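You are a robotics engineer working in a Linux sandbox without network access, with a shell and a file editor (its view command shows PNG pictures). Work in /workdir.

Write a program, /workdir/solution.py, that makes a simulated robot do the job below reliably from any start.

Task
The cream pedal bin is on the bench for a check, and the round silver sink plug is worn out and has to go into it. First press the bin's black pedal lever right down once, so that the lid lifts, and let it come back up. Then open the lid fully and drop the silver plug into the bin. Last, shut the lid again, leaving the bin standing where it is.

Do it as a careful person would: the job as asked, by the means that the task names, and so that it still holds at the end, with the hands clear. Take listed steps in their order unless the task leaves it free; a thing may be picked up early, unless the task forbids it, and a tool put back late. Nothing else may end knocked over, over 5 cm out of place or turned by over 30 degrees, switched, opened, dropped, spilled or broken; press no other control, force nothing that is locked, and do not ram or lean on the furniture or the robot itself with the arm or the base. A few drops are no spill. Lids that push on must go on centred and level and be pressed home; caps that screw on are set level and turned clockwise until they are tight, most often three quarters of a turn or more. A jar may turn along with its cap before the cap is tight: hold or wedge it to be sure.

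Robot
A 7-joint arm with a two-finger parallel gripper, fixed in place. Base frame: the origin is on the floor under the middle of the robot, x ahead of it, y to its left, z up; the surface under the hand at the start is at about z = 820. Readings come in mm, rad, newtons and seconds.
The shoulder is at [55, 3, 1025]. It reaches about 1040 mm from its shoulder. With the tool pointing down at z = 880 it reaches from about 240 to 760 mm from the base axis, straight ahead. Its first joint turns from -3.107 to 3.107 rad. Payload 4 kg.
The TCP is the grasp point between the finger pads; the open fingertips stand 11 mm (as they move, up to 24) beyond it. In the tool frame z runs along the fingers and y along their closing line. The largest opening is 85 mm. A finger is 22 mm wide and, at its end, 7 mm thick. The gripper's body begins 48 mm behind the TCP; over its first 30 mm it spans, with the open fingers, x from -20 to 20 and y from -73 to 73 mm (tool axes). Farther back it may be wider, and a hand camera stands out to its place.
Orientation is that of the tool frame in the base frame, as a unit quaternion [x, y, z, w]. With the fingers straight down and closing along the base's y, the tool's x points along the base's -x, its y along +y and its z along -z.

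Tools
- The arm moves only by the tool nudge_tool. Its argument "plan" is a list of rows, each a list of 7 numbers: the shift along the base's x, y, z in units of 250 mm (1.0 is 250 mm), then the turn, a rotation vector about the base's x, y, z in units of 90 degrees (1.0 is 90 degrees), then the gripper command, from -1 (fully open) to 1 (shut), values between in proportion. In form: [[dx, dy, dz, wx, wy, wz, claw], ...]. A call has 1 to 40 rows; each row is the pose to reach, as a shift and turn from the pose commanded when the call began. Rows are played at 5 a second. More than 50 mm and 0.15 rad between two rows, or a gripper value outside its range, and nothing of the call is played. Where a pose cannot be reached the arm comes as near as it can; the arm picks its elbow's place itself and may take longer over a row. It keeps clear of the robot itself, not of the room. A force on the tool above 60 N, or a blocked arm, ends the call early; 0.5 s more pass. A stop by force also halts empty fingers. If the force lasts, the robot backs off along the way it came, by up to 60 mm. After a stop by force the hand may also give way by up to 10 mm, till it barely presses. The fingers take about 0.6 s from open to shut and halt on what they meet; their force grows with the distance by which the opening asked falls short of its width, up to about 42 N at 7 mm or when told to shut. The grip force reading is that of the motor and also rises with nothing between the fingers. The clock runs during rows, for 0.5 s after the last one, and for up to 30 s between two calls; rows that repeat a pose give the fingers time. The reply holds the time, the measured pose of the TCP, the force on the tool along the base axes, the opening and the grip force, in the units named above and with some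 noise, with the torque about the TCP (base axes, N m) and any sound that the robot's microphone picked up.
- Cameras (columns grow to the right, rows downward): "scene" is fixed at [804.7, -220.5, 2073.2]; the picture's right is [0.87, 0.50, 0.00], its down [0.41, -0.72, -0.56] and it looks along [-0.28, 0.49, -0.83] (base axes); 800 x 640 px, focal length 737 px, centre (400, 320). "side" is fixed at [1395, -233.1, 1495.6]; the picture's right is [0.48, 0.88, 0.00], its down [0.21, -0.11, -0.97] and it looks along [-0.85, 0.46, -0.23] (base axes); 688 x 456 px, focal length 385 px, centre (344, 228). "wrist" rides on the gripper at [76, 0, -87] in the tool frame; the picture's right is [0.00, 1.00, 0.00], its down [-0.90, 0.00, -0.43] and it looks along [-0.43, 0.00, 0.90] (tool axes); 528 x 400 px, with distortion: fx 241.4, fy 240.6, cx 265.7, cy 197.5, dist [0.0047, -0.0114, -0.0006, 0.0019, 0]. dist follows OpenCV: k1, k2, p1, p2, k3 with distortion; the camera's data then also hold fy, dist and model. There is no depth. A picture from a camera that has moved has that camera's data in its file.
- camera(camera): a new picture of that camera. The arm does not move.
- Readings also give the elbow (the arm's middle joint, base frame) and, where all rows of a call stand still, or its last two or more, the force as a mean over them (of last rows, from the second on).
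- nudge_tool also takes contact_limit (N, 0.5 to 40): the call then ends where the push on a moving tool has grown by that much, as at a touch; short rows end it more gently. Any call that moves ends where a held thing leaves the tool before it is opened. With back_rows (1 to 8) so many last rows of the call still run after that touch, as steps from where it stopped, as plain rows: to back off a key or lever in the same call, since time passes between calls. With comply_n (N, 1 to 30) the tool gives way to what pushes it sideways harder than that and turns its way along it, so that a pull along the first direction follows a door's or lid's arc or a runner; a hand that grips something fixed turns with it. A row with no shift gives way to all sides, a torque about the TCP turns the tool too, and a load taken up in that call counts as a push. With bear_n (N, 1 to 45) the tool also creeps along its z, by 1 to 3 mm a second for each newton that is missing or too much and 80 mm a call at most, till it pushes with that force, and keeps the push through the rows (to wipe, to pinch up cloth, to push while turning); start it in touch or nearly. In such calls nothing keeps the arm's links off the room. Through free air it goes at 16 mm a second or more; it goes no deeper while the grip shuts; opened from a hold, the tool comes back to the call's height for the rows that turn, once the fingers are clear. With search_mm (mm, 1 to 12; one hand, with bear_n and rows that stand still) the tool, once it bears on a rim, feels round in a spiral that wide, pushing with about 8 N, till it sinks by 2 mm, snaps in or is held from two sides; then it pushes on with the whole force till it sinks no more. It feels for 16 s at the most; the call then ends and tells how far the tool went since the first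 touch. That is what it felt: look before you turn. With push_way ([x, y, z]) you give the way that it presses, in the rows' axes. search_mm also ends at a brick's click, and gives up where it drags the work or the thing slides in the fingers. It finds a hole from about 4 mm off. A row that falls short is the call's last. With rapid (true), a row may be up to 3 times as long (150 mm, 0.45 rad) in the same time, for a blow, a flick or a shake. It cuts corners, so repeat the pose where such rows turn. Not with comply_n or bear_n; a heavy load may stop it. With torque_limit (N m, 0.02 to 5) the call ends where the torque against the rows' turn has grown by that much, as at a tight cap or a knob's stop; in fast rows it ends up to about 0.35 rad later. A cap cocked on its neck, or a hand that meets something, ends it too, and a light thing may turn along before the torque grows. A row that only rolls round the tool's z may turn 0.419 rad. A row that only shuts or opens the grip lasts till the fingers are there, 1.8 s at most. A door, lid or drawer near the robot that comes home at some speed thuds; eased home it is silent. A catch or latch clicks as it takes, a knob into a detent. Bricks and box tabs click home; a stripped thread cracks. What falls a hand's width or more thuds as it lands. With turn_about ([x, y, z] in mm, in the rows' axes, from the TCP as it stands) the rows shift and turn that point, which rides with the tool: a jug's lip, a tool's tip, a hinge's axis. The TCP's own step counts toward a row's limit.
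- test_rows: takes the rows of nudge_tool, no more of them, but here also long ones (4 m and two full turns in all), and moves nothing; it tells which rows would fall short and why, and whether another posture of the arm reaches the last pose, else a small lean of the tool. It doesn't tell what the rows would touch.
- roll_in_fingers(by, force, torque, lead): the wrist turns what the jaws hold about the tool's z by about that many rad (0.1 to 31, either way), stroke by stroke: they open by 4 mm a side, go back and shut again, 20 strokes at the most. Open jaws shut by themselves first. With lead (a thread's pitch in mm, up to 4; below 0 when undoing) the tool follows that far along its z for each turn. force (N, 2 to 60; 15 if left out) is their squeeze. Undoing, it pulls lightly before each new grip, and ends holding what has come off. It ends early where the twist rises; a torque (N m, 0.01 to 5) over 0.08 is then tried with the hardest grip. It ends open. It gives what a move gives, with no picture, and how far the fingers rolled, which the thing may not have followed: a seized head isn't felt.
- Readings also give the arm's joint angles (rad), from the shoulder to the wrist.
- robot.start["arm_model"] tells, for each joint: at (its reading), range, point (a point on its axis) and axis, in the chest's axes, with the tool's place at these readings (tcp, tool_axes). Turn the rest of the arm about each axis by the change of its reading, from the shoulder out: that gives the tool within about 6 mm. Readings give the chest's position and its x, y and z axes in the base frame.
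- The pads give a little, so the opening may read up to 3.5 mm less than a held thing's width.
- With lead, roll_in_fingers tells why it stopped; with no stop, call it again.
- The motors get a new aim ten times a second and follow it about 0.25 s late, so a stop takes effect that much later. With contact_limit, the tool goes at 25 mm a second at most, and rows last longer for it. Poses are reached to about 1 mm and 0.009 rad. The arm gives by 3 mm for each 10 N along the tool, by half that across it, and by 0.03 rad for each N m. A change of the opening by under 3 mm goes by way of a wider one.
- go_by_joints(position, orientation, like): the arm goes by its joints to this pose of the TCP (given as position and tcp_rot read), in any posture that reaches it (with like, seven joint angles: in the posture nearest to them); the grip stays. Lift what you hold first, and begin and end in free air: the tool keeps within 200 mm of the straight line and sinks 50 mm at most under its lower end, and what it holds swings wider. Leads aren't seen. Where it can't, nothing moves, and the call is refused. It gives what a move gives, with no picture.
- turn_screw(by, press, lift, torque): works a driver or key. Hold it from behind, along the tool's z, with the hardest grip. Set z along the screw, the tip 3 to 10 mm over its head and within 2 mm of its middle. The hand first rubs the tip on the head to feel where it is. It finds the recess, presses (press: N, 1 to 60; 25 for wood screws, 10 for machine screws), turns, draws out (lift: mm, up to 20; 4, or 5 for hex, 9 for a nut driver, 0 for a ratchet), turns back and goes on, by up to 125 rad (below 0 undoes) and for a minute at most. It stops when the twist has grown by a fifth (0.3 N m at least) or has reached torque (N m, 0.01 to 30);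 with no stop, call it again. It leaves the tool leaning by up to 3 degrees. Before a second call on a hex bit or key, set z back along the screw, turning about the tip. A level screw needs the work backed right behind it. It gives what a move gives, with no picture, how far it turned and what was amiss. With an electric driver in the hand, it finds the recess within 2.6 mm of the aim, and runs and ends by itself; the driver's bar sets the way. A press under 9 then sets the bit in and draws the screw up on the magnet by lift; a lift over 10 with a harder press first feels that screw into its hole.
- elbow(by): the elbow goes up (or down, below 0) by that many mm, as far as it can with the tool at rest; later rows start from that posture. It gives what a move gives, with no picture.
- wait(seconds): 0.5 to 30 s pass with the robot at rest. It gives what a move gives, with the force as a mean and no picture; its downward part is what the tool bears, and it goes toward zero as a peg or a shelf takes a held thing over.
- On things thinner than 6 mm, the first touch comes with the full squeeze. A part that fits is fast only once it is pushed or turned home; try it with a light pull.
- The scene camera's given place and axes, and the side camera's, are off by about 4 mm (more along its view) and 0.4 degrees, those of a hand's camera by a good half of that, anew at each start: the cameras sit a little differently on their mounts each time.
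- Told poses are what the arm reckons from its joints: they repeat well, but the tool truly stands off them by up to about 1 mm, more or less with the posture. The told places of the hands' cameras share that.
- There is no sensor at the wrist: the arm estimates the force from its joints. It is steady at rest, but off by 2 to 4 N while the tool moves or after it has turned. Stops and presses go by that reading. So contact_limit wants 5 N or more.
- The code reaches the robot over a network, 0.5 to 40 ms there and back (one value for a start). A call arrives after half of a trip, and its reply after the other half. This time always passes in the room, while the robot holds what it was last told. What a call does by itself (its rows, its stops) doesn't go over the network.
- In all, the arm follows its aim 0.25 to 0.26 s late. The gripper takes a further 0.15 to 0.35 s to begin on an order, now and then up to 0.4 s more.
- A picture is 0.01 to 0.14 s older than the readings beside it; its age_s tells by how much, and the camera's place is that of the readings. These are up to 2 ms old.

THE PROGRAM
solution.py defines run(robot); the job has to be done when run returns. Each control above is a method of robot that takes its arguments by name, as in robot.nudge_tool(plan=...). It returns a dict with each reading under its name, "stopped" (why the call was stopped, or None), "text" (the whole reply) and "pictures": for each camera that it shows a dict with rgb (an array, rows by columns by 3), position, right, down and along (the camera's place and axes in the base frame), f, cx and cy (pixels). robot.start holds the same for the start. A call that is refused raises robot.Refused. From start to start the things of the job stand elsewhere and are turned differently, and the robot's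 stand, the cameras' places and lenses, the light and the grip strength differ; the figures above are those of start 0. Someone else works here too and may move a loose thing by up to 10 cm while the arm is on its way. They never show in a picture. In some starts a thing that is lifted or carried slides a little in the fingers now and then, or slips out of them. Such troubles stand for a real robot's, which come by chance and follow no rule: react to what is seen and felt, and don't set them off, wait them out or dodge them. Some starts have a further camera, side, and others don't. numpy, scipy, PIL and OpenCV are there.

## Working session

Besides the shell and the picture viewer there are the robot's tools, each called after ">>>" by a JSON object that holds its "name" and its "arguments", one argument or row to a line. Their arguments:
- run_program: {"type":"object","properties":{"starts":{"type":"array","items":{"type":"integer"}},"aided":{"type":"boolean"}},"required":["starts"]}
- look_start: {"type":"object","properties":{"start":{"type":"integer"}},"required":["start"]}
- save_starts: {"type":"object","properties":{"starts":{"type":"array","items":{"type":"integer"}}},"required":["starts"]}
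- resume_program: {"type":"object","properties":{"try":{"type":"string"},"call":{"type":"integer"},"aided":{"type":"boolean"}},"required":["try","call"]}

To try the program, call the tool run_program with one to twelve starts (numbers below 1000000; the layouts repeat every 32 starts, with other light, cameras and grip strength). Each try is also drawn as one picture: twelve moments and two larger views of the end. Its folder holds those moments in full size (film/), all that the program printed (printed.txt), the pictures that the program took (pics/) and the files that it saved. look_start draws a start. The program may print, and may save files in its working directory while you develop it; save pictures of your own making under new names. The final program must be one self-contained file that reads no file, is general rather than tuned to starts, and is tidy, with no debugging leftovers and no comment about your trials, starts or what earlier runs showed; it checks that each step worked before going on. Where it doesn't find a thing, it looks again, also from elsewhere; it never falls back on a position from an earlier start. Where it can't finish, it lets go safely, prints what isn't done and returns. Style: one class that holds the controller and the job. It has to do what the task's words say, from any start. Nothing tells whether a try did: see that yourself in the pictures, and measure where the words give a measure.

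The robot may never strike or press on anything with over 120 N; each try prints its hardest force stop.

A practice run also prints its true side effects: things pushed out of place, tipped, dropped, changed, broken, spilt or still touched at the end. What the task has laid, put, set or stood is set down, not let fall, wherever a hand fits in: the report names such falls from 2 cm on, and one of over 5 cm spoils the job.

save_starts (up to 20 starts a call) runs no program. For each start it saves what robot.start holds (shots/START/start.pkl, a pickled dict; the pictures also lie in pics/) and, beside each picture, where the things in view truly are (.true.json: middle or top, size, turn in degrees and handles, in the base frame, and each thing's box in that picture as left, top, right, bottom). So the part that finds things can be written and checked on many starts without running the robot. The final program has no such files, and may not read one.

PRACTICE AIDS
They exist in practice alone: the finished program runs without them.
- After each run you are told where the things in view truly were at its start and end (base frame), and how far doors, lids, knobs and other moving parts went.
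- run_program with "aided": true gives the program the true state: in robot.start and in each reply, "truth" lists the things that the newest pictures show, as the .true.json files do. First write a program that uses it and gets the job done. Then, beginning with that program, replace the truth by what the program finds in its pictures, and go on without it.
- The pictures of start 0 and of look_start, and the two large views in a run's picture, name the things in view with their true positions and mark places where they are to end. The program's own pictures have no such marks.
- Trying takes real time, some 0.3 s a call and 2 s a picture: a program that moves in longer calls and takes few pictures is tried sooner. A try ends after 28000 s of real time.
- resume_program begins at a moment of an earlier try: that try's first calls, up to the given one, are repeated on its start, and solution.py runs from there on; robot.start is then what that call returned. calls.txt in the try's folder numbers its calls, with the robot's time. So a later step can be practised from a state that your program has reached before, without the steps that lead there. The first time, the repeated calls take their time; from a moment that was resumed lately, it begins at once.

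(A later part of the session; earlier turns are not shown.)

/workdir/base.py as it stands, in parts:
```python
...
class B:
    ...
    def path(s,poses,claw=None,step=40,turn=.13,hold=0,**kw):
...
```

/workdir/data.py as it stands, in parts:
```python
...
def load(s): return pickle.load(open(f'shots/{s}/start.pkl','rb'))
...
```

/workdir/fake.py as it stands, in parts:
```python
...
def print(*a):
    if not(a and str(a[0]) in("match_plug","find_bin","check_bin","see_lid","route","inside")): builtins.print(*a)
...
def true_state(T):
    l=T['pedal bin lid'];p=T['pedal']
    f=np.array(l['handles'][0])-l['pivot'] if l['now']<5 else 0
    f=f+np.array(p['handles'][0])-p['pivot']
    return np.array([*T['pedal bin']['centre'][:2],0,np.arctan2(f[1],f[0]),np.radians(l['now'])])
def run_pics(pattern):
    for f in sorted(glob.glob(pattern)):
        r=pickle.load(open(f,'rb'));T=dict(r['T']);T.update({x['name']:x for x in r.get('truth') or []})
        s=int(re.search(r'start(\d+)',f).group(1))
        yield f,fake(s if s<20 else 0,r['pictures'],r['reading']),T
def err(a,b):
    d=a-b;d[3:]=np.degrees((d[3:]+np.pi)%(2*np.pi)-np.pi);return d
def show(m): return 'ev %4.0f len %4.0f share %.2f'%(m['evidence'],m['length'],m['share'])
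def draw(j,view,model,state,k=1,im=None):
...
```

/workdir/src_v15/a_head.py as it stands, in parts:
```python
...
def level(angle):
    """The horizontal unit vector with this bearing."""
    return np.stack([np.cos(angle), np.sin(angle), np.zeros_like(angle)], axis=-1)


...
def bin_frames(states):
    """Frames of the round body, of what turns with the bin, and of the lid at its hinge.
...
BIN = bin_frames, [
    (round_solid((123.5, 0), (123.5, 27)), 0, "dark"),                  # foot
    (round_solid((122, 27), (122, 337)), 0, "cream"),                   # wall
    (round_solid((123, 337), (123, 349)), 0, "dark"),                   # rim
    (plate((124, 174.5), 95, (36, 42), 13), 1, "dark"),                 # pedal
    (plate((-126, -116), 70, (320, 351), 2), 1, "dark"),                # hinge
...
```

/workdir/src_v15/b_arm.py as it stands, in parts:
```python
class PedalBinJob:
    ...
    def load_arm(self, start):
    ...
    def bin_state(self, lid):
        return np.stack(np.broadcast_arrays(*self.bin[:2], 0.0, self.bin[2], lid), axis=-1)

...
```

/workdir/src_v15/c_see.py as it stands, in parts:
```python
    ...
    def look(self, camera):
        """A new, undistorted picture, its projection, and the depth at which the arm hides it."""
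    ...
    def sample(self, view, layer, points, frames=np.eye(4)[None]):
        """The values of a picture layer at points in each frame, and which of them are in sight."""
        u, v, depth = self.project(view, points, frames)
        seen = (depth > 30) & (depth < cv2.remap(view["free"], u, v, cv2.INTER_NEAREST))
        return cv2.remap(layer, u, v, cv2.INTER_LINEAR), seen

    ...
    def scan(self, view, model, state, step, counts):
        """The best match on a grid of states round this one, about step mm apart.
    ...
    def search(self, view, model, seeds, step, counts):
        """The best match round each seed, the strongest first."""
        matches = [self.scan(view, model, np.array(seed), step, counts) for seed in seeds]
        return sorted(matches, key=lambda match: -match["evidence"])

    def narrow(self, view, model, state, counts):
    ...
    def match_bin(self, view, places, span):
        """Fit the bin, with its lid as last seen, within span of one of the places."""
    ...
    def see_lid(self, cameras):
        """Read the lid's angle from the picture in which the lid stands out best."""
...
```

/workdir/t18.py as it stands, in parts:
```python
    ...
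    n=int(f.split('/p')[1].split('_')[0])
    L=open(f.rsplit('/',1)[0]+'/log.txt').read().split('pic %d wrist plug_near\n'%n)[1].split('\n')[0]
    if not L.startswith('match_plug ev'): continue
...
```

```bash
cd /workdir && cat src/b_arm.py && cat mk.sh src/dev.py src/aided.py fake.py t25.py
```

```text
class PedalBinJob:
    """The controller (arm model, motion, sight) and the steps of the job."""

    def __init__(self, robot):
        self.robot = robot
        self.reading = robot.start
        self.aim = self.measured()
        self.opening = OPEN
        self.heard = ""
        self.bin = None
        self.lid = 0.0
        self.plug = None
        self.handled = False
        self.fixed_cameras = [name for name in ("scene", "side") if name in robot.start["pictures"]]
        self.sightings = []
        self.vain_looks = []
        self.mount_error = np.zeros(3)
        self.load_arm(robot.start)

    # ---------------------------------------------------------------- model of the arm

    def load_arm(self, start):
        model = start["arm_model"]
        axes, origin = np.array(start["chest axes"]), np.array(start["chest position"])
        self.model_at = np.array(model["at"])
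        self.low, self.high = np.array(model["range"]).T
        self.joint_points = np.vstack([model["point"], model["tcp"]]) @ axes + origin
        self.joint_axes = unit(np.array(model["axis"]) @ axes)
        self.tool_axes = Rotation.from_matrix((np.array(model["tool_axes"]) @ axes).T).as_matrix()
        self.shoulder = np.append(self.joint_points[0, :2], self.joint_points[1, 2])
        self.limbs = np.linalg.norm(np.diff(self.joint_points[1::2], axis=0), axis=1)

    def forward(self, joints):
        """The tool's pose, and a point on each joint's axis with its direction."""
        turn = np.broadcast_to(np.eye(3), joints.shape[:-1] + (3, 3))
        point = np.broadcast_to(self.joint_points[0], joints.shape[:-1] + (3,))
        points, axes = [], []
        for i, axis in enumerate(self.joint_axes):
            points.append(point)
            axes.append(turn @ axis)
            k = np.cross(np.eye(3), axis)
            by = (joints[..., i] - self.model_at[i])[..., None, None]
            turn = turn @ (np.eye(3) + np.sin(by) * k + (1 - np.cos(by)) * (k @ k))
            point = point + turn @ (self.joint_points[i + 1] - self.joint_points[i])
        tool = turn @ self.tool_axes
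        return pose(point, tool[..., 2], tool[..., 0]), np.stack(points, -2), np.stack(axes, -2)

    def reach(self, joints, goals, rounds=3):
        """Bring postures to poses with least joint motion; also tells which got there."""
        for _ in range(rounds):
            tool, points, axes = self.forward(joints)
            miss = np.hstack([(goals - tool)[:, :3, 3] / 300, turn_between(tool, goals)])
            sweep = np.cross(axes, tool[:, None, :3, 3] - points) / 300
            jt = np.concatenate([sweep, axes], axis=-1)
            normal = np.swapaxes(jt, 1, 2) @ jt + 1e-3 * np.eye(6)
            joints = joints + (jt @ np.linalg.solve(normal, miss[..., None]))[..., 0]
        return joints, np.linalg.norm(miss, axis=1) < 0.01

    def postures(self, goals):
        """Elbow-up postures for each pose: five swings of the elbow, two bends of the wrist."""
        upper, fore, hand = self.limbs
        line = (goals[:, :3, 3] - hand * goals[:, :3, 2] - self.shoulder)[:, None]
        span = np.clip(np.linalg.norm(line, axis=-1, keepdims=True), 200, upper + fore - 1)
        along = unit(line)
        side = unit(np.cross(UP, along))
        swing = np.array([0, -0.45, 0.45, -0.9, 0.9])[:, None]
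        out = np.cross(along, side) * np.cos(swing) + side * np.sin(swing)
        rise = np.arccos((upper ** 2 + span ** 2 - fore ** 2) / (2 * upper * span))
        elbow = upper * (along * np.cos(rise) + out * np.sin(rise))
        hinge, forearm = np.cross(out, along), span * along - elbow
        first, second = (pose(elbow, z, np.cross(hinge, z))[..., :3, :3] for z in (elbow, forearm))
        straight = self.forward(np.zeros(7))[0][:3, :3]
        third = np.swapaxes(second, -1, -2) @ goals[:, None, :3, :3] @ straight.T
        with warnings.catch_warnings():
            warnings.simplefilter("ignore")
            shoulder, wrist = (Rotation.from_matrix(m.reshape(-1, 3, 3)).as_euler("ZYZ")
                               for m in (first, third))
        bend = np.arccos(dot(unit(elbow), unit(forearm))).reshape(-1, 1)
        joints = np.hstack([shoulder * [1, 1, -1], bend, wrist * [-1, 1, -1]])
        flipped = joints * [1, 1, 1, 1, 1, -1, 1] + [0, 0, 0, 0, np.pi, 0, np.pi]
        both = np.stack([joints, flipped], axis=1).reshape(len(goals), -1, 7)
        return (both + np.pi) % (2 * np.pi) - np.pi

    def joint_room(self, joints):
        return np.minimum(joints - self.low, self.high - joints).min(axis=-1)

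    def balls(self, joints, fingers=True):
        """The arm and hand as a chain of balls: their centres and radii."""
        tool, points, _ = self.forward(joints)
        hand = [(0, 0, -255, 46), (0, 0, -205, 46), (0, 0, -155, 46), (0, 0, -110, 44),
                (55, 0, -160, 45), (78, 0, -97, 32)]
        if fingers:
            hand += [(0, 42, -55, 34), (0, -42, -55, 34), (0, 0, 15, 38),
                     (0, 42, -5, 20), (0, -42, -5, 20)]
        hand = np.array(hand, float)
        shoulder, elbow, wrist = (points[..., i, None, :] for i in (1, 3, 5))
        share = np.linspace(0.25, 1, 4)[:, None]
        balls = np.concatenate([
            shoulder + share * (elbow - shoulder), elbow + share * (wrist - elbow),
            tool[..., None, :3, 3] + hand[:, :3] @ np.swapaxes(tool[..., :3, :3], -1, -2)], -2)
        return balls, np.concatenate([[55, 50, 60, 75, 60, 50, 50, 68], hand[:, 3]])

    def clearance(self, joints, lid, fingers=True, floor=BENCH):
        """The least gap between the arm and the bench, the bin or the robot's body."""
        balls, radii = self.balls(joints, fingers)
        flat, z = balls[..., :2], balls[..., 2]
        column = slab_distance(np.linalg.norm(flat - self.shoulder[:2], axis=-1) - 65,
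                               z - self.shoulder[2] - 60)
        column[..., :4] = np.inf
        mast = slab_distance(np.linalg.norm(flat - MAST, axis=-1) - 30, z - MAST_HEAD[2])
        head = slab_distance(*np.moveaxis(abs(balls - MAST_HEAD) - [60, 90, 38], -1, 0))
        # The robot watches its own parts itself, so a smaller gap to them will do.
        gaps = [z - floor, radii + 3 * (np.min([column, mast, head], axis=0) - radii)]
        if self.bin is None:
            # Until the bin is found, it may stand anywhere that is not close to the robot.
            gaps.append(slab_distance(430 - np.linalg.norm(flat - self.shoulder[:2], axis=-1),
                                      z - HINGE_Z - 45))
        else:
            outside = np.linalg.norm(flat - self.bin[:2], axis=-1) - BIN_RADIUS
            gaps.append(slab_distance(outside, z - HINGE_Z + 80))
            gaps.append(slab_distance(abs(outside + 4) - 4, z - HINGE_Z))
            frame = self.lid_frame(lid)
            out, across, height = np.moveaxis(
                (balls - frame[..., None, :3, 3]) @ frame[..., :3, :3], -1, 0)
            gaps.append(slab_distance(np.hypot(out - BIN_RADIUS, across) - BIN_RADIUS,
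                                      abs(height - 13) - 17))
            gaps.append(slab_distance(abs(out - 258) - 15, abs(across) - 38, abs(height - 2) - 3))
        return (np.min(gaps, axis=0) - radii).min(axis=-1)

    def lid_frame(self, angle):
        """The lid's frame at the hinge: x towards the tab, z out of the dome."""
        return bin_frames(self.bin_state(angle))[2]

    def bin_state(self, lid):
        return np.stack(np.broadcast_arrays(*self.bin[:2], 0.0, self.bin[2], lid), axis=-1)

    def rank(self, paths, costs, lids, start=None, fingers=False):
        """Rank tool paths by cost and by how freely the arm follows them from end to end.

        Gives (index of the path, its postures), best first.
        """
        wrists = paths[..., :3, 3] - self.limbs[2] * paths[..., :3, 2]
        spans = np.linalg.norm(wrists - self.shoulder, axis=-1)
        index = np.flatnonzero(spans.max(axis=1) < self.limbs[:2].sum() - 4)
        if not len(index):
            return []
        if start is None:
            joints = self.postures(paths[index, 0])
            index, joints = np.repeat(index, joints.shape[1]), joints.reshape(-1, 7)
        else:
            joints = np.tile(start, (len(index), 1))
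        trails, worst = np.zeros((len(index), 0, 7)), np.zeros(len(index))
        for k, lid in enumerate(np.broadcast_to(lids, paths.shape[1])):
            joints, there = self.reach(joints, paths[index, k])
            room, gap = self.joint_room(joints), self.clearance(joints, lid, fingers)
            strain = (8 * np.maximum(0.6 - room, 0) ** 2 + (np.maximum(55 - gap, 0) / 30) ** 2
                      + 8 * np.maximum(0.35 - joints[:, 1], 0) ** 2
                      + 3 * np.maximum(0.35 - abs(joints[:, 5]), 0) ** 2)
            keep = there & (room > 0.08) & (gap > 8)
            trails = np.concatenate([trails, joints[:, None]], axis=1)[keep]
            index, joints, worst = index[keep], joints[keep], np.maximum(worst, strain)[keep]
            if not len(index):
                return []
        steps = abs(np.diff(trails, axis=1)).max(axis=2)
        total = (np.asarray(costs)[index] + worst + 0.1 * steps.sum(axis=1)
                 + steps.max(axis=1, initial=0) ** 2 + 0.1 * abs(trails[:, :, 2]).mean(axis=1)
                 + 0.04 * abs(trails[:, 0] - self.joints()).sum(axis=1))
        self.totals = np.sort(total)  #DEV
        return [(index[i], trails[i]) for i in np.argsort(total)[:200]]

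    def route(self, goal, seed):
        """A short, clear way through joint space from the present posture to goal.

        The search sets out from the direct way and from ways with the upper arm raised.
        """
        rng = np.random.default_rng(seed)
        ways = np.tile(np.linspace(self.joints(), goal, 4), (200, 1, 1))
        raised = ways[100:, [0, 3]]
        raised[..., 1] *= rng.uniform(0, 1, (100, 1)) ** 2
        ways[100:, 1:3] = raised
        for scale in (0.5, 0.7, 0.5, 0.3, 0.3, 0.2, 0.1):
            ways[1:, 1:3] += rng.uniform(0, scale, (199, 1, 1)) * (
                rng.normal(size=(199, 1, 7)) + rng.normal(size=(199, 2, 7)))
            ways[:, 1:3] = np.clip(ways[:, 1:3], self.low + 0.1, self.high - 0.1)
            trails = np.linspace(ways[:, :-1], ways[:, 1:], 12, axis=2).reshape(200, -1, 7)
            gaps = self.clearance(trails, self.lid, floor=BENCH + 70)
            ramp = 8.0 * np.arange(gaps.shape[1])
            wanted = np.minimum(70, np.minimum(gaps[0, 0] + ramp, gaps[0, -1] + ramp[::-1]))
            tips = self.forward(trails)[0][..., :3, 3]
            lack = np.maximum(wanted - gaps, 0).max(axis=1)
            cost = (lack / 10 + (lack / 25) ** 2
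                    + np.linalg.norm(np.diff(ways, axis=1), axis=2).sum(axis=1)
                    + np.linalg.norm(np.diff(tips, axis=1), axis=2).sum(axis=1) / 400)
            ways[:], gaps = ways[np.argmin(cost)], gaps[np.argmin(cost)]
        print("route", np.round([gaps[0], gaps.min(), gaps[-1], cost.min()], 1))  #DEV
        return ways[0] if gaps.min() > min(25, gaps[0] - 5, gaps[-1] - 5) else None

    # ---------------------------------------------------------------- motion

    def measured(self):
        axes = Rotation.from_quat(self.reading["tcp_rot"]).as_matrix()
        return pose(np.array(self.reading["position"]), axes[:, 2], axes[:, 0])

    def joints(self):
        return np.array(self.reading["joint angles"])

    def note(self, reading):
        self.reading = reading
        self.heard += str(reading.get("heard") or "")

    @staticmethod
    def blend(start, goal, count):
        """So many evenly spaced poses on the straight way from start to goal."""
        share = np.arange(1, count + 1)[:, None] / count
        axes = Rotation.from_rotvec(share * turn_between(start, goal)).as_matrix() @ start[:3, :3]
        return pose(start[:3, 3] + share * (goal - start)[:3, 3], axes[..., 2], axes[..., 0])

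    def rows(self, poses):
        claw = np.full((len(poses), 1), 1 - 2 * self.opening / OPEN)
        return np.hstack([(poses - self.aim)[:, :3, 3] / 250,
                          turn_between(self.aim, poses) / (np.pi / 2), claw]).tolist()

    def in_reach(self, goals):
        """Whether the robot itself expects to reach these poses in turn."""
        try:
            return "fall short" not in self.robot.test_rows(plan=self.rows(goals))["text"]
        except self.robot.Refused:
            return False

    def move(self, goals, speed=150, slack=6, **limits):
        """Go through the goals on straight lines. False if the tool was stopped or fell short."""
        poses = [self.aim]
        for goal in np.reshape(goals, (-1, 4, 4)):
            count = max(np.linalg.norm((goal - poses[-1])[:3, 3]) / (speed / 5),
                        np.linalg.norm(turn_between(poses[-1], goal)) / 0.12, 1)
            poses.extend(self.blend(poses[-1], goal, np.ceil(count)))
        poses = np.array(poses[1:] + 2 * poses[-1:])
        for part in np.array_split(poses, np.ceil(len(poses) / 40)):
            self.note(self.robot.nudge_tool(plan=self.rows(part), **limits))
            self.aim = part[-1]
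            short = np.linalg.norm((self.aim - self.measured())[:3, 3]) > slack
            if self.reading["stopped"] or short or "short" in self.reading["text"]:
                self.aim = self.measured()
                return False
        return True

    def grip(self, opening):
        if opening != self.opening:
            self.opening = opening
            self.note(self.robot.nudge_tool(plan=self.rows(np.array([self.aim] * 5))))

    def holding(self):
        return self.opening == SHUT and self.reading["width"] > 3

    def slipped(self):
        return self.opening == SHUT and not self.holding()

    def hop(self, goal, splits=5):
        """Go straight through joint space, in pieces small enough for the robot to accept."""
        trail = np.linspace(self.joints(), goal, 9)
        tools = self.forward(trail)[0]
        tips = tools[:, :3, 3]
        if np.linalg.norm(tips - np.linspace(tips[0], tips[-1], 9), axis=1).max() < 80:
            try:
                self.note(self.robot.go_by_joints(
                    position=tips[-1].tolist(), like=goal.tolist(),
                    orientation=Rotation.from_matrix(tools[-1, :3, :3]).as_quat().tolist()))
            except self.robot.Refused:
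                print("REFUSED", splits, np.round(goal, 2))  #DEV
                if not splits:
                    return self.move(tools[1:])
            else:
                self.aim = self.measured() if self.reading["stopped"] else tools[-1]
                return not self.reading["stopped"] and abs(self.joints() - goal).max() < 0.3
        return splits > 0 and self.hop(trail[4], splits - 1) and self.hop(goal, splits - 1)

    def travel(self, goal):
        """Go to a posture through free air."""
        for seed in range(3):
            way = None if self.slipped() else self.route(goal, seed)
            if way is not None and all(self.hop(posture) for posture in way[1:]):
                return True
        return False

    def begin(self, paths, costs, lids, fingers=False):
        """Go to the start of the best path that the arm can follow, and give its index.

        Places from which the hand's camera has looked in vain are the last choice.
        """
        for hand in self.vain_looks:
            costs = costs + 3 * (np.linalg.norm((paths[:, 0] - hand) @ HAND_CAMERA, axis=1) < 50)
        tried = []
        for index, trail in self.rank(paths, costs, lids, fingers=fingers):
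            if any(abs(trail - other).max() < 0.5 for other in tried):
                continue
            if self.travel(trail[0]) and self.in_reach(paths[index]):
                return index
            print("NOT FOLLOWED", np.round(trail[[0, -1]], 2))  #DEV
            tried.append(trail)
            if len(tried) == 5 or self.slipped():
                break
        return None

#!/bin/sh
cd /workdir
if [ "$1" = final ]; then cat src/[abcd]_*.py | grep -v '#DEV$' > solution.py; else cat src/[abcd]_*.py src/dev.py "$@" > solution.py; fi
python -c "import solution"
import pickle as _pk, builtins as _b, time as _t
np.set_printoptions(suppress=True,precision=2,linewidth=200)
def _f(x):
    if isinstance(x,dict) and 'evidence' in x: return 'ev %.0f len %.0f share %.2f %s'%(x['evidence'],x['length'],x['share'],np.round(x['state']*[1,1,1,57.296,57.296],1).tolist())
    return x
def print(*a):
    with open('log.txt','a') as f: _b.print(*map(_f,a),file=f)
    if str(a[0]).startswith(('Done','Not done','Stopped')): _b.print(*a,'cpu',round(_t.process_time()))
_note=PedalBinJob.note
def note(self,r):
    _note(self,r);T={x['name']:x for x in r.get('truth') or []};self.T.update(T)
    print('  ',r['time'],r['position'],'F',r.get('mean force',r['ft_force']),'w',r['width'],'q',np.round(r['joint angles'],2).tolist(),('STOP '+r['stopped'][:120]) if r['stopped'] else '',r.get('heard',''),[(v.get('now',v['centre'])) for k,v in T.items() if k in('pedal bin lid','pedal bin','plug')] or '', [l for l in r['text'].split('\n') if 'short' in l] or '')
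PedalBinJob.note=note;PedalBinJob.T={}
class _Spy:
    def __init__(s,robot): s._r=robot;s.n=0
    def __getattr__(s,k): return getattr(s._r,k)
    def camera(s,camera):
        r=s._r.camera(camera=camera);s.n+=1;j=s.job
        import sys;tag=sys._getframe(2).f_code.co_name
        _pk.dump(dict(r,reading={k:v for k,v in j.reading.items() if k!='pictures'},T=dict(j.T),bin=j.bin,lid=j.lid,mount=j.mount_error),open(f'p{s.n:02d}_{camera}_{tag}.pkl','wb'));print('pic',s.n,camera,tag);return r
def run(robot):
    _pk.dump(dict(robot.start),open('start.pkl','wb'))
    spy=_Spy(robot);spy.job=PedalBinJob(spy);spy.job.run()
def find_bin(s): s.bin=true_bin(s)
def check_bin(s):
    pic(s,'wrist','bin');s.bin=true_bin(s);return True
def lid_angle(s,wrist=False):
    if wrist: pic(s,'wrist','lid')
    r=pic(s,'scene','lid');s.T.update({x['name']:x for x in r['truth']});return np.radians(s.T['pedal bin lid']['now'])
def find_plug(s):
    r=pic(s,'scene','plug');s.T.update({x['name']:x for x in r['truth']});print(s.T['plug']);return np.array(s.T['plug']['centre'])
def plug_near(s,p):
    r=pic(s,'wrist','plug');s.T.update({x['name']:x for x in r['truth']});print(s.T['plug']['centre']);return np.array(s.T['plug']['centre'])
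for f in(find_bin,check_bin,lid_angle,find_plug,plug_near): setattr(PedalBinJob,f.__name__,f)
"""offline: feed saved pictures to the job"""
import types,data,glob,pickle,re,numpy as np,cv2,time,sys
exec(''.join(open(f'src/{n}.py').read() for n in('a_head','b_arm','c_see','d_job')))
np.set_printoptions(suppress=True,precision=1,linewidth=200)
import builtins
def print(*a):
    if not(a and str(a[0]) in("match_plug","find_bin","check_bin","see_lid","route","inside")): builtins.print(*a)
def fake(s,pictures=None,reading=None,side=True):
    st=data.load(s)
    if not side: st['pictures'].pop('side')
    r=types.SimpleNamespace(start=st);j=PedalBinJob(r);j.reading=reading or st
    r.pictures=pictures or st['pictures']
    r.camera=lambda camera:{'pictures':r.pictures};r.wait=lambda seconds:j.reading
    return j
def true_state(T):
    l=T['pedal bin lid'];p=T['pedal']
    f=np.array(l['handles'][0])-l['pivot'] if l['now']<5 else 0
    f=f+np.array(p['handles'][0])-p['pivot']
    return np.array([*T['pedal bin']['centre'][:2],0,np.arctan2(f[1],f[0]),np.radians(l['now'])])
def run_pics(pattern):
    for f in sorted(glob.glob(pattern)):
        r=pickle.load(open(f,'rb'));T=dict(r['T']);T.update({x['name']:x for x in r.get('truth') or []})
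        s=int(re.search(r'start(\d+)',f).group(1))
        yield f,fake(s if s<20 else 0,r['pictures'],r['reading']),T
def err(a,b):
    d=a-b;d[3:]=np.degrees((d[3:]+np.pi)%(2*np.pi)-np.pi);return d
def show(m): return 'ev %4.0f len %4.0f share %.2f'%(m['evidence'],m['length'],m['share'])
def draw(j,view,model,state,k=1,im=None):
    if im is None: im=cv2.resize(np.uint8(np.clip(view['rgb'][...,::-1]*125,0,255)),None,fx=k,fy=k,interpolation=cv2.INTER_CUBIC)
    fr=model[0](state)
    for frame,tone,mid,ang,l in j.outline(view,model,state):
        for u,v,d,a in zip(*j.project(view,mid,fr[frame]),ang):
            c=(np.array([u,v])+.5)*k-.5;t=np.array([-np.sin(a),np.cos(a)])*2
            if d>30 and abs(c).max()<1e4: cv2.line(im,tuple(np.int32((c-t)*16)),tuple(np.int32((c+t)*16)),(255,0,0) if tone=='cream' else(0,0,255),1,cv2.LINE_AA,4)
    return im
"""bin/lid matching on real and artificially overexposed pictures"""
from fake import *
from multiprocessing import Pool
def one(a):
    f,gain=a
    _,j,T=next(run_pics(f));r=pickle.load(open(f,'rb'));cam=f.split('/')[-1].split('_')[1]
    P=j.robot.pictures[cam];P['rgb']=np.uint8(np.clip(P['rgb']*float(gain),0,255));w=(P['rgb'].min(2)>=245).mean()
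    j.mount_error=r['mount'];j.bin=r['bin'];j.lid=r['lid'];ts=true_state(T)
    if 'check_bin' in f:
        m=j.match_bin(j.look(cam),[j.bin[:2]],40);e=err(m['state'],ts)
        return f,gain,w,m['evidence']>=90 and m['share']>=.42,np.linalg.norm(e[:3])<8 and abs(e[3])<3,'%s %s'%(show(m),e)
    j.lid=-1;ok=j.see_lid([cam]);return f,gain,w,ok,abs(j.lid-ts[4])<.09,'%.0f %.0f'%(np.degrees(j.lid),np.degrees(ts[4]))
if __name__=='__main__':
    G=lambda p:sorted(glob.glob(p))
    A=[(f,1) for f in G('runs/027_start23/p*wrist_[cs]*.pkl')+G('runs/027_start113/p*scene_see*.pkl')+G('runs/027_start1022/p*wrist_[cs]*.pkl')+G('runs/027_start[78][13]/p*wrist_[cs]*.pkl')]
    for s in(113,1014,1094,1011): A+=[(f,g) for f in G(f'runs/027_start{s}/p*wrist_[cs]*.pkl') for g in(1.3,1.6,2)]
    with Pool(2) as P: R=P.map(one,A)
    for r in R:
        if (r[1]==1 and r[2]>.1) or not(r[3] and r[4]): print(r[0][9:-4],r[1],'%.2f'%r[2],'ok' if r[3] else 'UNSEEN','' if r[4] else 'WRONG',r[5])
    print(len(R),'good',sum(r[3] and r[4] for r in R),'accepted wrong',sum(r[3] and not r[4] for r in R))
```

View /workdir/runs/030_start74/pics/029_scene.png

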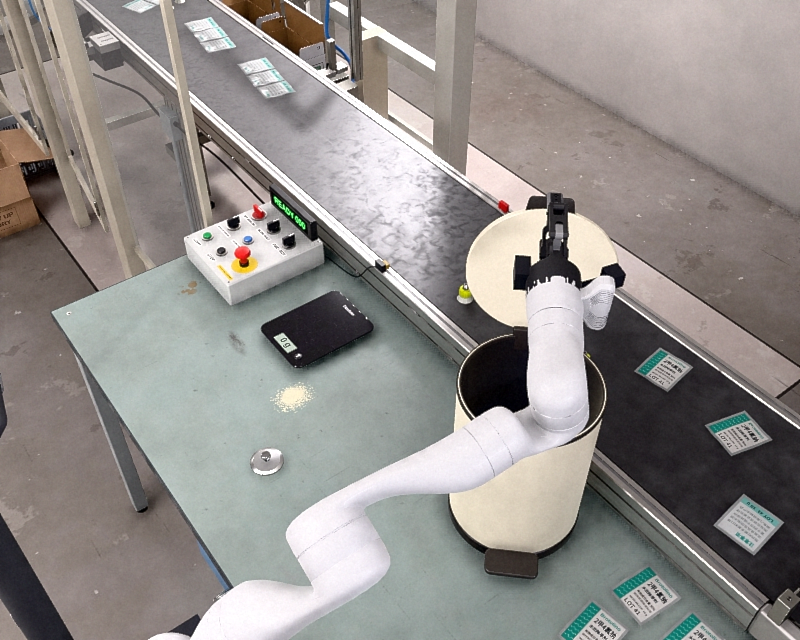

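View /workdir/runs/030_start74/pics/028_wrist.png

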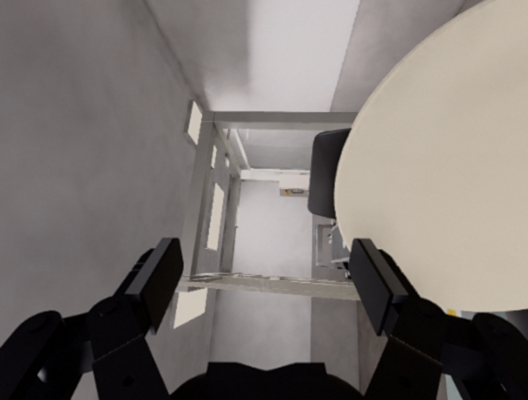

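```bash
cd /workdir && cat > t28.py <<'EOF'
from fake import *
f=sys.argv[1]
_,j,T=next(run_pics(f));r=pickle.load(open(f,'rb'));cam=f.split('/')[-1].split('_')[1]
st=pickle.load(open(f.rsplit('/',1)[0]+'/start.pkl','rb'));j.load_arm(st)
j.mount_error=r['mount'];j.bin=r['bin'];j.lid=r['lid'];ts=true_state(T)
view=j.look(cam)
play=1 if view['on hand'] else 6
ims=[]
for a in range(0,97,6):
    m=j.scan(view,BIN,j.bin_state(np.radians(a)),4,[play,play,1,0,2])
    print(a,show(m),err(m['state'],ts))
    if a in(0,96):
        m=j.narrow(view,BIN,m['state'],[1,1,1,1,3]);print('   narrowed',show(m),err(m['state'],ts))
        im=draw(j,view,BIN,m['state'],2)
        im[cv2.resize(np.uint8(view['free']<1e5),None,fx=2,fy=2)>0]//=2
        ims.append(im[300:1250,800:1400])
cv2.imwrite('v/a.png',np.hstack(ims))
EOF
python t28.py runs/030_start74/p05_scene_see_lid.pkl
```

```text
0 ev  518 len 1370 share 0.58 [  9.5 -10.2  -6.4   2.6 -96.2]
   narrowed ev  609 len 1390 share 0.64 [ 15.5  -6.9 -17.6  -0.4 -97.9]
6 ev  452 len 1343 share 0.54 [  9.5 -10.2  -6.4   2.6 -90.2]
12 ev  406 len 1379 share 0.49 [  5.8 -13.3   0.    2.6 -84.2]
18 ev  383 len 1402 share 0.47 [  5.8 -13.3   0.    2.6 -78.2]
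24 ev  377 len 1410 share 0.47 [  5.8 -13.3   0.    2.6 -70. ]
30 ev  374 len 1430 share 0.46 [  5.8 -13.3   0.    2.6 -61.8]
36 ev  375 len 1478 share 0.45 [  5.8 -13.3   0.    2.6 -59.1]
42 ev  363 len 1533 share 0.44 [  5.8 -13.3   0.    2.6 -52. ]
48 ev  351 len 1522 share 0.43 [  5.8 -13.3   0.    2.6 -43.8]
54 ev  354 len 1509 share 0.43 [  5.8 -13.3   0.    2.6 -37.8]
60 ev  354 len 1515 share 0.43 [  5.8 -13.3   0.    2.6 -31.8]
66 ev  357 len 1553 share 0.43 [  5.8 -13.3   0.    2.6 -28. ]
72 ev  351 len 1634 share 0.41 [  5.8 -13.3   0.    2.6 -20.9]
78 ev  365 len 1642 share 0.42 [  5.8 -13.3   0.    2.6 -13.8]
84 ev  367 len 1661 share 0.42 [  5.8 -13.3   0.    2.6 -12.2]
90 ev  460 len 1725 share 0.47 [  5.9 -16.7   6.1   2.6  -1.8]
96 ev  445 len 1742 share 0.46 [  5.9 -16.7   6.1   2.6  -0.2]
   narrowed ev  731 len 1704 share 0.63 [  5.9 -14.    3.8  -0.4  -0.8]
```

View /workdir/v/a.png

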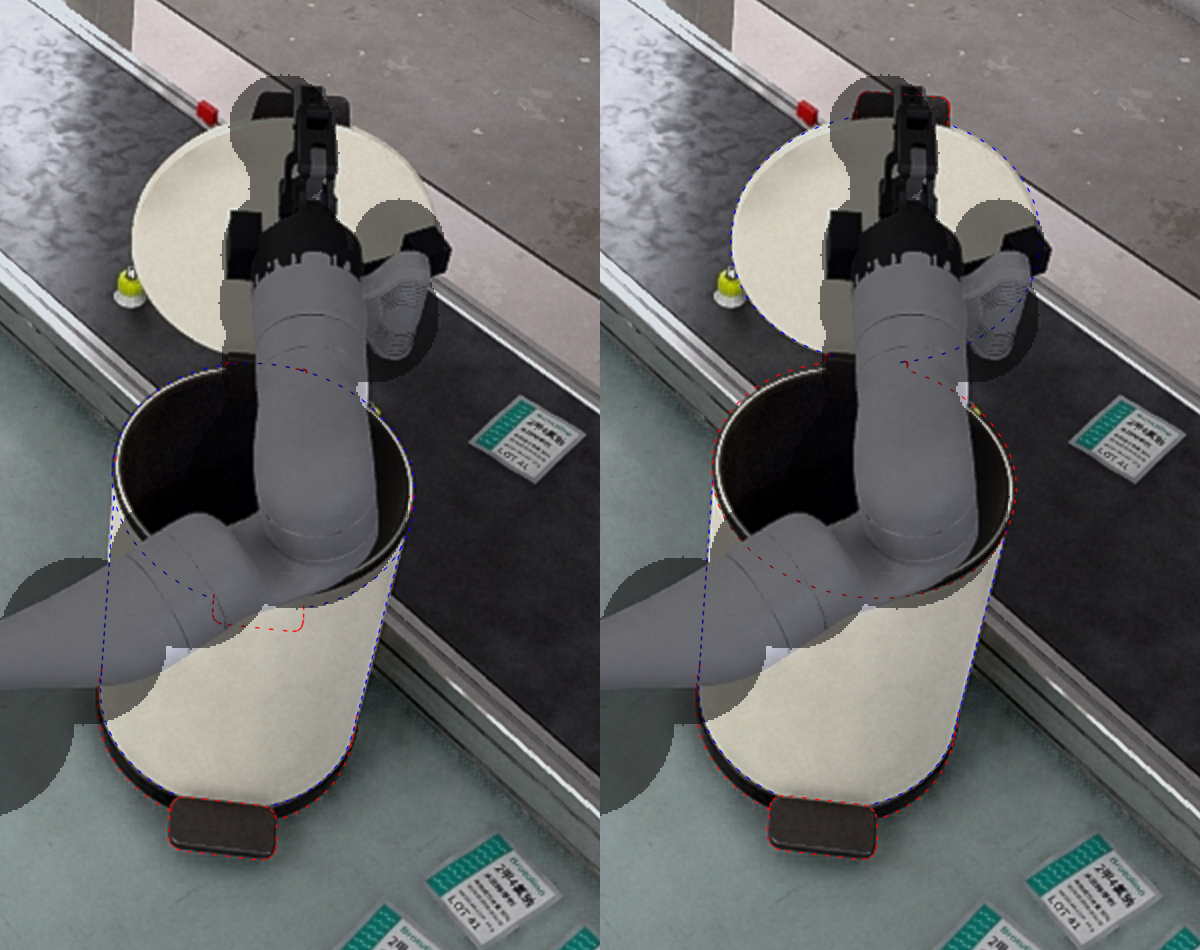

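```bash
cd /workdir && nproc && ls runs/*/p*see_lid.pkl | wc -l && ls runs/*/p*see_lid.pkl | cut -d/ -f2 | cut -d_ -f1 | uniq -c && ls runs/*/p*check_bin.pkl | wc -l && cat > t29.py <<'EOF'
"""bearing errors of check_bin from logs"""
from fake import *
R=[]
for d in sorted(glob.glob('runs/0[23]*_start*')):
    try: L=open(d+'/log.txt').read().split('\n')
    except: continue
    for i,l in enumerate(L):
        m=re.match(r'pic (\d+) wrist check_bin',l)
        if m:
            r=pickle.load(open(f'{d}/p{int(m[1]):02d}_wrist_check_bin.pkl','rb'));T=dict(r['T']);T.update({x['name']:x for x in r.get('truth') or []})
            try: ts=true_state(T)
            except KeyError: continue
            s=np.array(eval(L[i+1][L[i+1].index('['):]))/[1,1,1,57.296,57.296]
            e=err(s,ts);R.append((abs(e[3]),d,m[1],L[i+1][10:40],e,round(np.degrees(ts[4]))))
R.sort(key=lambda r:-r[0])
for r in R[:20]: print(*r[1:])
print(len(R),np.percentile([r[0] for r in R],[50,75,90,95]))
EOF
python t29.py; cat > t30.py <<'EOF'
from fake import *
f=sys.argv[1]
_,j,T=next(run_pics(f));r=pickle.load(open(f,'rb'));cam='wrist'
j.mount_error=r['mount'];j.bin=r['bin'];j.lid=r['lid'];ts=true_state(T)
view=j.look(cam);m=j.match_bin(view,[j.bin[:2]],40);print(show(m),err(m['state'],ts))
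for d in np.arange(-5,5.1,1):
    s=m['state'].copy();s[3]=ts[3]+np.radians(d);print(d,show(j.scan(view,BIN,s,.5,[1,1,1,0,0])))
cv2.imwrite('v/a.png',draw(j,view,BIN,m['state'],2))
EOF
python t30.py runs/030_start74/p03_wrist_check_bin.pkl
```

```text
2
334
     24 010
      8 011
     48 012
     26 013
      8 016
     12 017
      8 018
     64 019
     64 027
     64 028
      8 030
150
runs/030_start74 6 ev 350 len 1078 share 0.52 [74 [ -2.2   2.7   0.  129.5 -94. ] 94
runs/030_start74 2 ev 576 len 987 share 0.78 [742 [-1.9  3.4  0.5  2.5  0. ] 0
runs/030_start74 3 ev 534 len 973 share 0.75 [741 [-2.4  2.4  0.5  2.5  0. ] 0
runs/027_start23 44  len 1115 share 0.38 [530.0, - [ 1.   9.5 -1.  -2.2 -0. ] 94
runs/027_start23 7 len 764 share 0.22 [535.5, -46 [ 6.5  1.9 -3.  -1.8  0. ] 0
runs/027_start73 12 ev 323 len 998 share 0.52 [720 [-7.1  2.  -1.  -1.5 -0. ] 94
runs/027_start81 12 ev 292 len 950 share 0.51 [699 [-4.1  2.2  1.5  1.4 -0. ] 94
runs/027_start81 7 ev 521 len 900 share 0.78 [701 [-2.2  7.5 -0.5 -1.3  0. ] 0
runs/030_start71 2 ev 572 len 942 share 0.81 [603 [-6.5  0.5  1.5 -0.6  0. ] 0
runs/027_start23 2  len 656 share 0.47 [528.5, -4 [-0.5 -2.1 -0.5 -0.6  0. ] 0
runs/027_start113 8 ev 426 len 934 share 0.67 [703 [-0.1  1.4  4.  -0.6  0. ] 0
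runs/027_start1022 15 ev 468 len 1009 share 0.66 [58 [ 6.2  3.3 -0.5 -0.5 -0. ] 94
runs/030_start67 2 ev 546 len 879 share 0.83 [801 [-0.5  7.1  3.  -0.4  0. ] 0
runs/027_start73 7 ev 298 len 962 share 0.51 [727 [-0.9 -2.1  1.   0.4  0. ] 0
runs/027_start1094 2 ev 354 len 678 share 0.73 [765 [ 1.9  1.  -3.5  0.4  0. ] 0
runs/030_start68 2 ev 947 len 1813 share 0.74 [79 [-0.7  3.7  4.   0.4  0. ] 0
runs/027_start1014 7 ev 744 len 1305 share 0.77 [44 [-2.1  0.4 -1.  -0.4  0. ] 0
runs/027_start1094 7 ev 410 len 742 share 0.75 [762 [-1.6 -1.5  1.5  0.3  0. ] 0
runs/027_start1022 2 ev 358 len 648 share 0.75 [581 [2.  0.9 0.5 0.3 0. ] 0
runs/027_start113 17 ev 398 len 936 share 0.62 [703 [-0.4 -0.7  0.5  0.2 -0. ] 94
30 [0.4 1.1 2.2 2.5]
ev  534 len  973 share 0.75 [-2.4  2.4  0.5  2.5  0. ]
-5.0 ev  530 len  961 share 0.75
-4.0 ev  527 len  959 share 0.75
-3.0 ev  535 len  967 share 0.75
-2.0 ev  539 len  967 share 0.76
-1.0 ev  542 len  961 share 0.76
0.0 ev  531 len  953 share 0.76
1.0 ev  528 len  959 share 0.75
2.0 ev  530 len  966 share 0.75
3.0 ev  530 len  981 share 0.74
4.0 ev  514 len  969 share 0.73
5.0 ev  511 len  962 share 0.73
```

View /workdir/v/a.png

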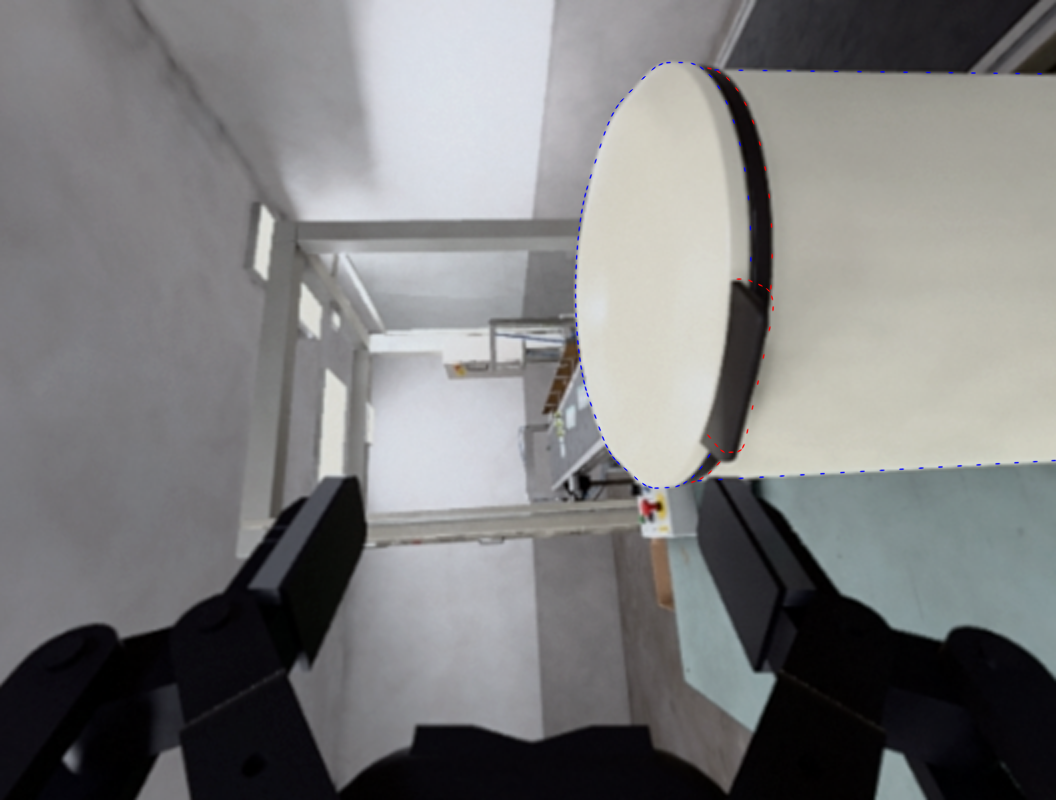

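```bash
cd /workdir && cat > t31.py <<'EOF'
"""lid reading on all saved see_lid pictures: candidates, face brightness"""
from fake import *
from multiprocessing import Pool
import os
def face(j,view,state):
    ring=level(np.linspace(0,2*np.pi,24,endpoint=False))
    pts=np.vstack([r*ring for r in(30,60,90)])+[125,0,8]
    c,seen=j.sample(view,view['rgb'],pts,bin_frames(state[None])[2])
    g=c[seen].mean(1)
    return (len(g),)+(tuple(np.percentile(g,[10,25,50]).round(2)) if len(g) else (9,9,9))
def one(f):
    _,j,T=next(run_pics(f));r=pickle.load(open(f,'rb'));cam=f.split('/')[-1].split('_')[1]
    d=f.rsplit('/',1)[0]
    if not os.path.exists(d+'/start.pkl') or 'mount' not in r: return None
    j.load_arm(pickle.load(open(d+'/start.pkl','rb')))
    j.mount_error=r['mount'];j.bin=r['bin'];j.lid=r['lid']
    view=j.look(cam);play=1 if view['on hand'] else 6
    t=time.time()
    ms=j.search(view,BIN,j.bin_state(np.radians(range(0,97,6))),4,[play,play,1,0,2]);t1=time.time()
    ns=[j.narrow(view,BIN,m['state'],[1,1,1,1,3]) for m in ms[:3]];t2=time.time()
    return f,[(m['state'],m['evidence'],face(j,view,m['state'])) for m in ms],[(m['state'],m['evidence'],m['share'],face(j,view,m['state'])) for m in ns],T.get('pedal bin lid',{}).get('now'),t1-t,t2-t1
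if __name__=='__main__':
    with Pool(2) as P: R=[r for r in P.map(one,sorted(glob.glob('runs/*/p*see_lid.pkl'))) if r]
    pickle.dump(R,open('v/t31.pkl','wb'));print(len(R),np.mean([r[4:] for r in R],0))
EOF
time python t31.py; cat > t32.py <<'EOF'
import pickle,numpy as np
R=pickle.load(open('v/t31.pkl','rb'))
good=[];bad=[]
for f,ms,ns,true,*_ in R:
    b=max(ns,key=lambda n:n[1]);a=np.degrees(b[0][4]);a0=np.degrees(ns[0][0][4])
    if abs(a-a0)>3 or (true is not None and abs(a-true)>3): print(f[5:-4],'first %.0f best %.0f'%(a0,a),true,[(round(np.degrees(n[0][4])),round(n[1]),round(n[2],2)) for n in ns],round(ms[0][1]-ms[8][1]))
    good.append((b[3][3],b[3],f[5:-4],round(a)))
    if a>50:
        z=min(ms,key=lambda m:abs(m[0][4]));bad.append((z[2][3],z[2],f[5:-4],round(a),round(ms[0][1]-z[1])))
good.sort();bad.sort(reverse=True)
for g in good[:10]: print('right',*[np.array(g[1]).round(2)],*g[2:])
for g in sorted(bad,key=lambda g:g[4])[:25]: print('shut-on-open',np.array(g[1]).round(2),*g[2:])
EOF
python t32.py
```

```text
334 [0.5 0.4]
012_start40/p09_scene_see_lid first 96 best 1 None [(96, 819, np.float64(0.53)), (1, 829, np.float64(0.55)), (96, 820, np.float64(0.53))] 380
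027_start81/p06_side_see_lid first 9 best 9 -0.0 [(9, 428, np.float64(0.67)), (12, 426, np.float64(0.66)), (1, 424, np.float64(0.68))] 83
030_start74/p05_scene_see_lid first -4 best 93 94.0 [(-4, 609, np.float64(0.64)), (93, 731, np.float64(0.63)), (-4, 610, np.float64(0.64))] 145
right [7.2e+01 2.0e-02 3.0e-02 5.0e-02] 012_start40/p09_scene_see_lid 1
right [72.    0.91  0.92  0.92] 027_start113/p05_side_see_lid 68
right [72.    0.82  0.89  0.94] 012_start38/p04_side_see_lid 69
right [72.    0.97  0.98  0.98] 028_start1070/p04_side_see_lid 68
right [72.    0.98  0.99  1.  ] 027_start73/p04_side_see_lid 68
right [72.    0.97  0.99  1.02] 027_start23/p09_scene_see_lid 94
right [72.    0.97  0.99  1.02] 028_start23/p09_scene_see_lid 95
right [72.    1.01  1.02  1.03] 019_start145/p04_side_see_lid 68
right [72.    1.03  1.04  1.05] 012_start40/p04_side_see_lid 68
right [72.    1.04  1.04  1.05] 019_start142/p04_side_see_lid 68
shut-on-open [9.   0.06 0.07 0.08] 030_start74/p05_scene_see_lid 93 0
shut-on-open [7.2e+01 6.0e-02 7.0e-02 9.0e-02] 017_start70/p05_scene_see_lid 94 90
shut-on-open [0 9 9 9] 028_start1095/p08_wrist_see_lid 96 96
shut-on-open [0 9 9 9] 027_start23/p08_wrist_see_lid 94 100
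shut-on-open [0 9 9 9] 028_start23/p08_wrist_see_lid 97 103
shut-on-open [5.   0.06 0.07 0.08] 017_start74/p04_scene_see_lid 94 104
shut-on-open [0 9 9 9] 027_start1022/p08_wrist_see_lid 94 107
shut-on-open [7.2e+01 3.0e-02 5.0e-02 6.0e-02] 028_start1082/p09_scene_see_lid 94 119
shut-on-open [0 9 9 9] 013_start45/p09_wrist_see_lid 87 127
shut-on-open [0 9 9 9] 030_start74/p04_wrist_see_lid 94 138
shut-on-open [7.2e+01 3.0e-02 5.0e-02 7.0e-02] 028_start1021/p04_side_see_lid 69 138
shut-on-open [0 9 9 9] 030_start71/p03_wrist_see_lid 95 140
shut-on-open [0 9 9 9] 012_start43/p08_wrist_see_lid 94 140
shut-on-open [0 9 9 9] 018_start71/p03_wrist_see_lid 96 141
shut-on-open [0 9 9 9] 028_start1021/p08_wrist_see_lid 92 145
shut-on-open [0 9 9 9] 010_start9/p08_wrist_see_lid 93 145
shut-on-open [0 9 9 9] 012_start42/p08_wrist_see_lid 94 146
shut-on-open [0 9 9 9] 030_start68/p03_wrist_see_lid 94 147
shut-on-open [0 9 9 9] 017_start68/p03_wrist_see_lid 94 147
shut-on-open [0 9 9 9] 016_start72/p03_wrist_see_lid 95 147
shut-on-open [7.2e+01 7.0e-02 9.0e-02 1.1e-01] 027_start23/p09_scene_see_lid 94 147
shut-on-open [0 9 9 9] 017_start74/p03_wrist_see_lid 91 149
shut-on-open [0 9 9 9] 027_start1094/p08_wrist_see_lid 96 151
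shut-on-open [0 9 9 9] 027_start1011/p08_wrist_see_lid 94 151
shut-on-open [0 9 9 9] 018_start68/p03_wrist_see_lid 95 151
real	2m38.582s
user	5m4.117s
sys	0m2.013s
```

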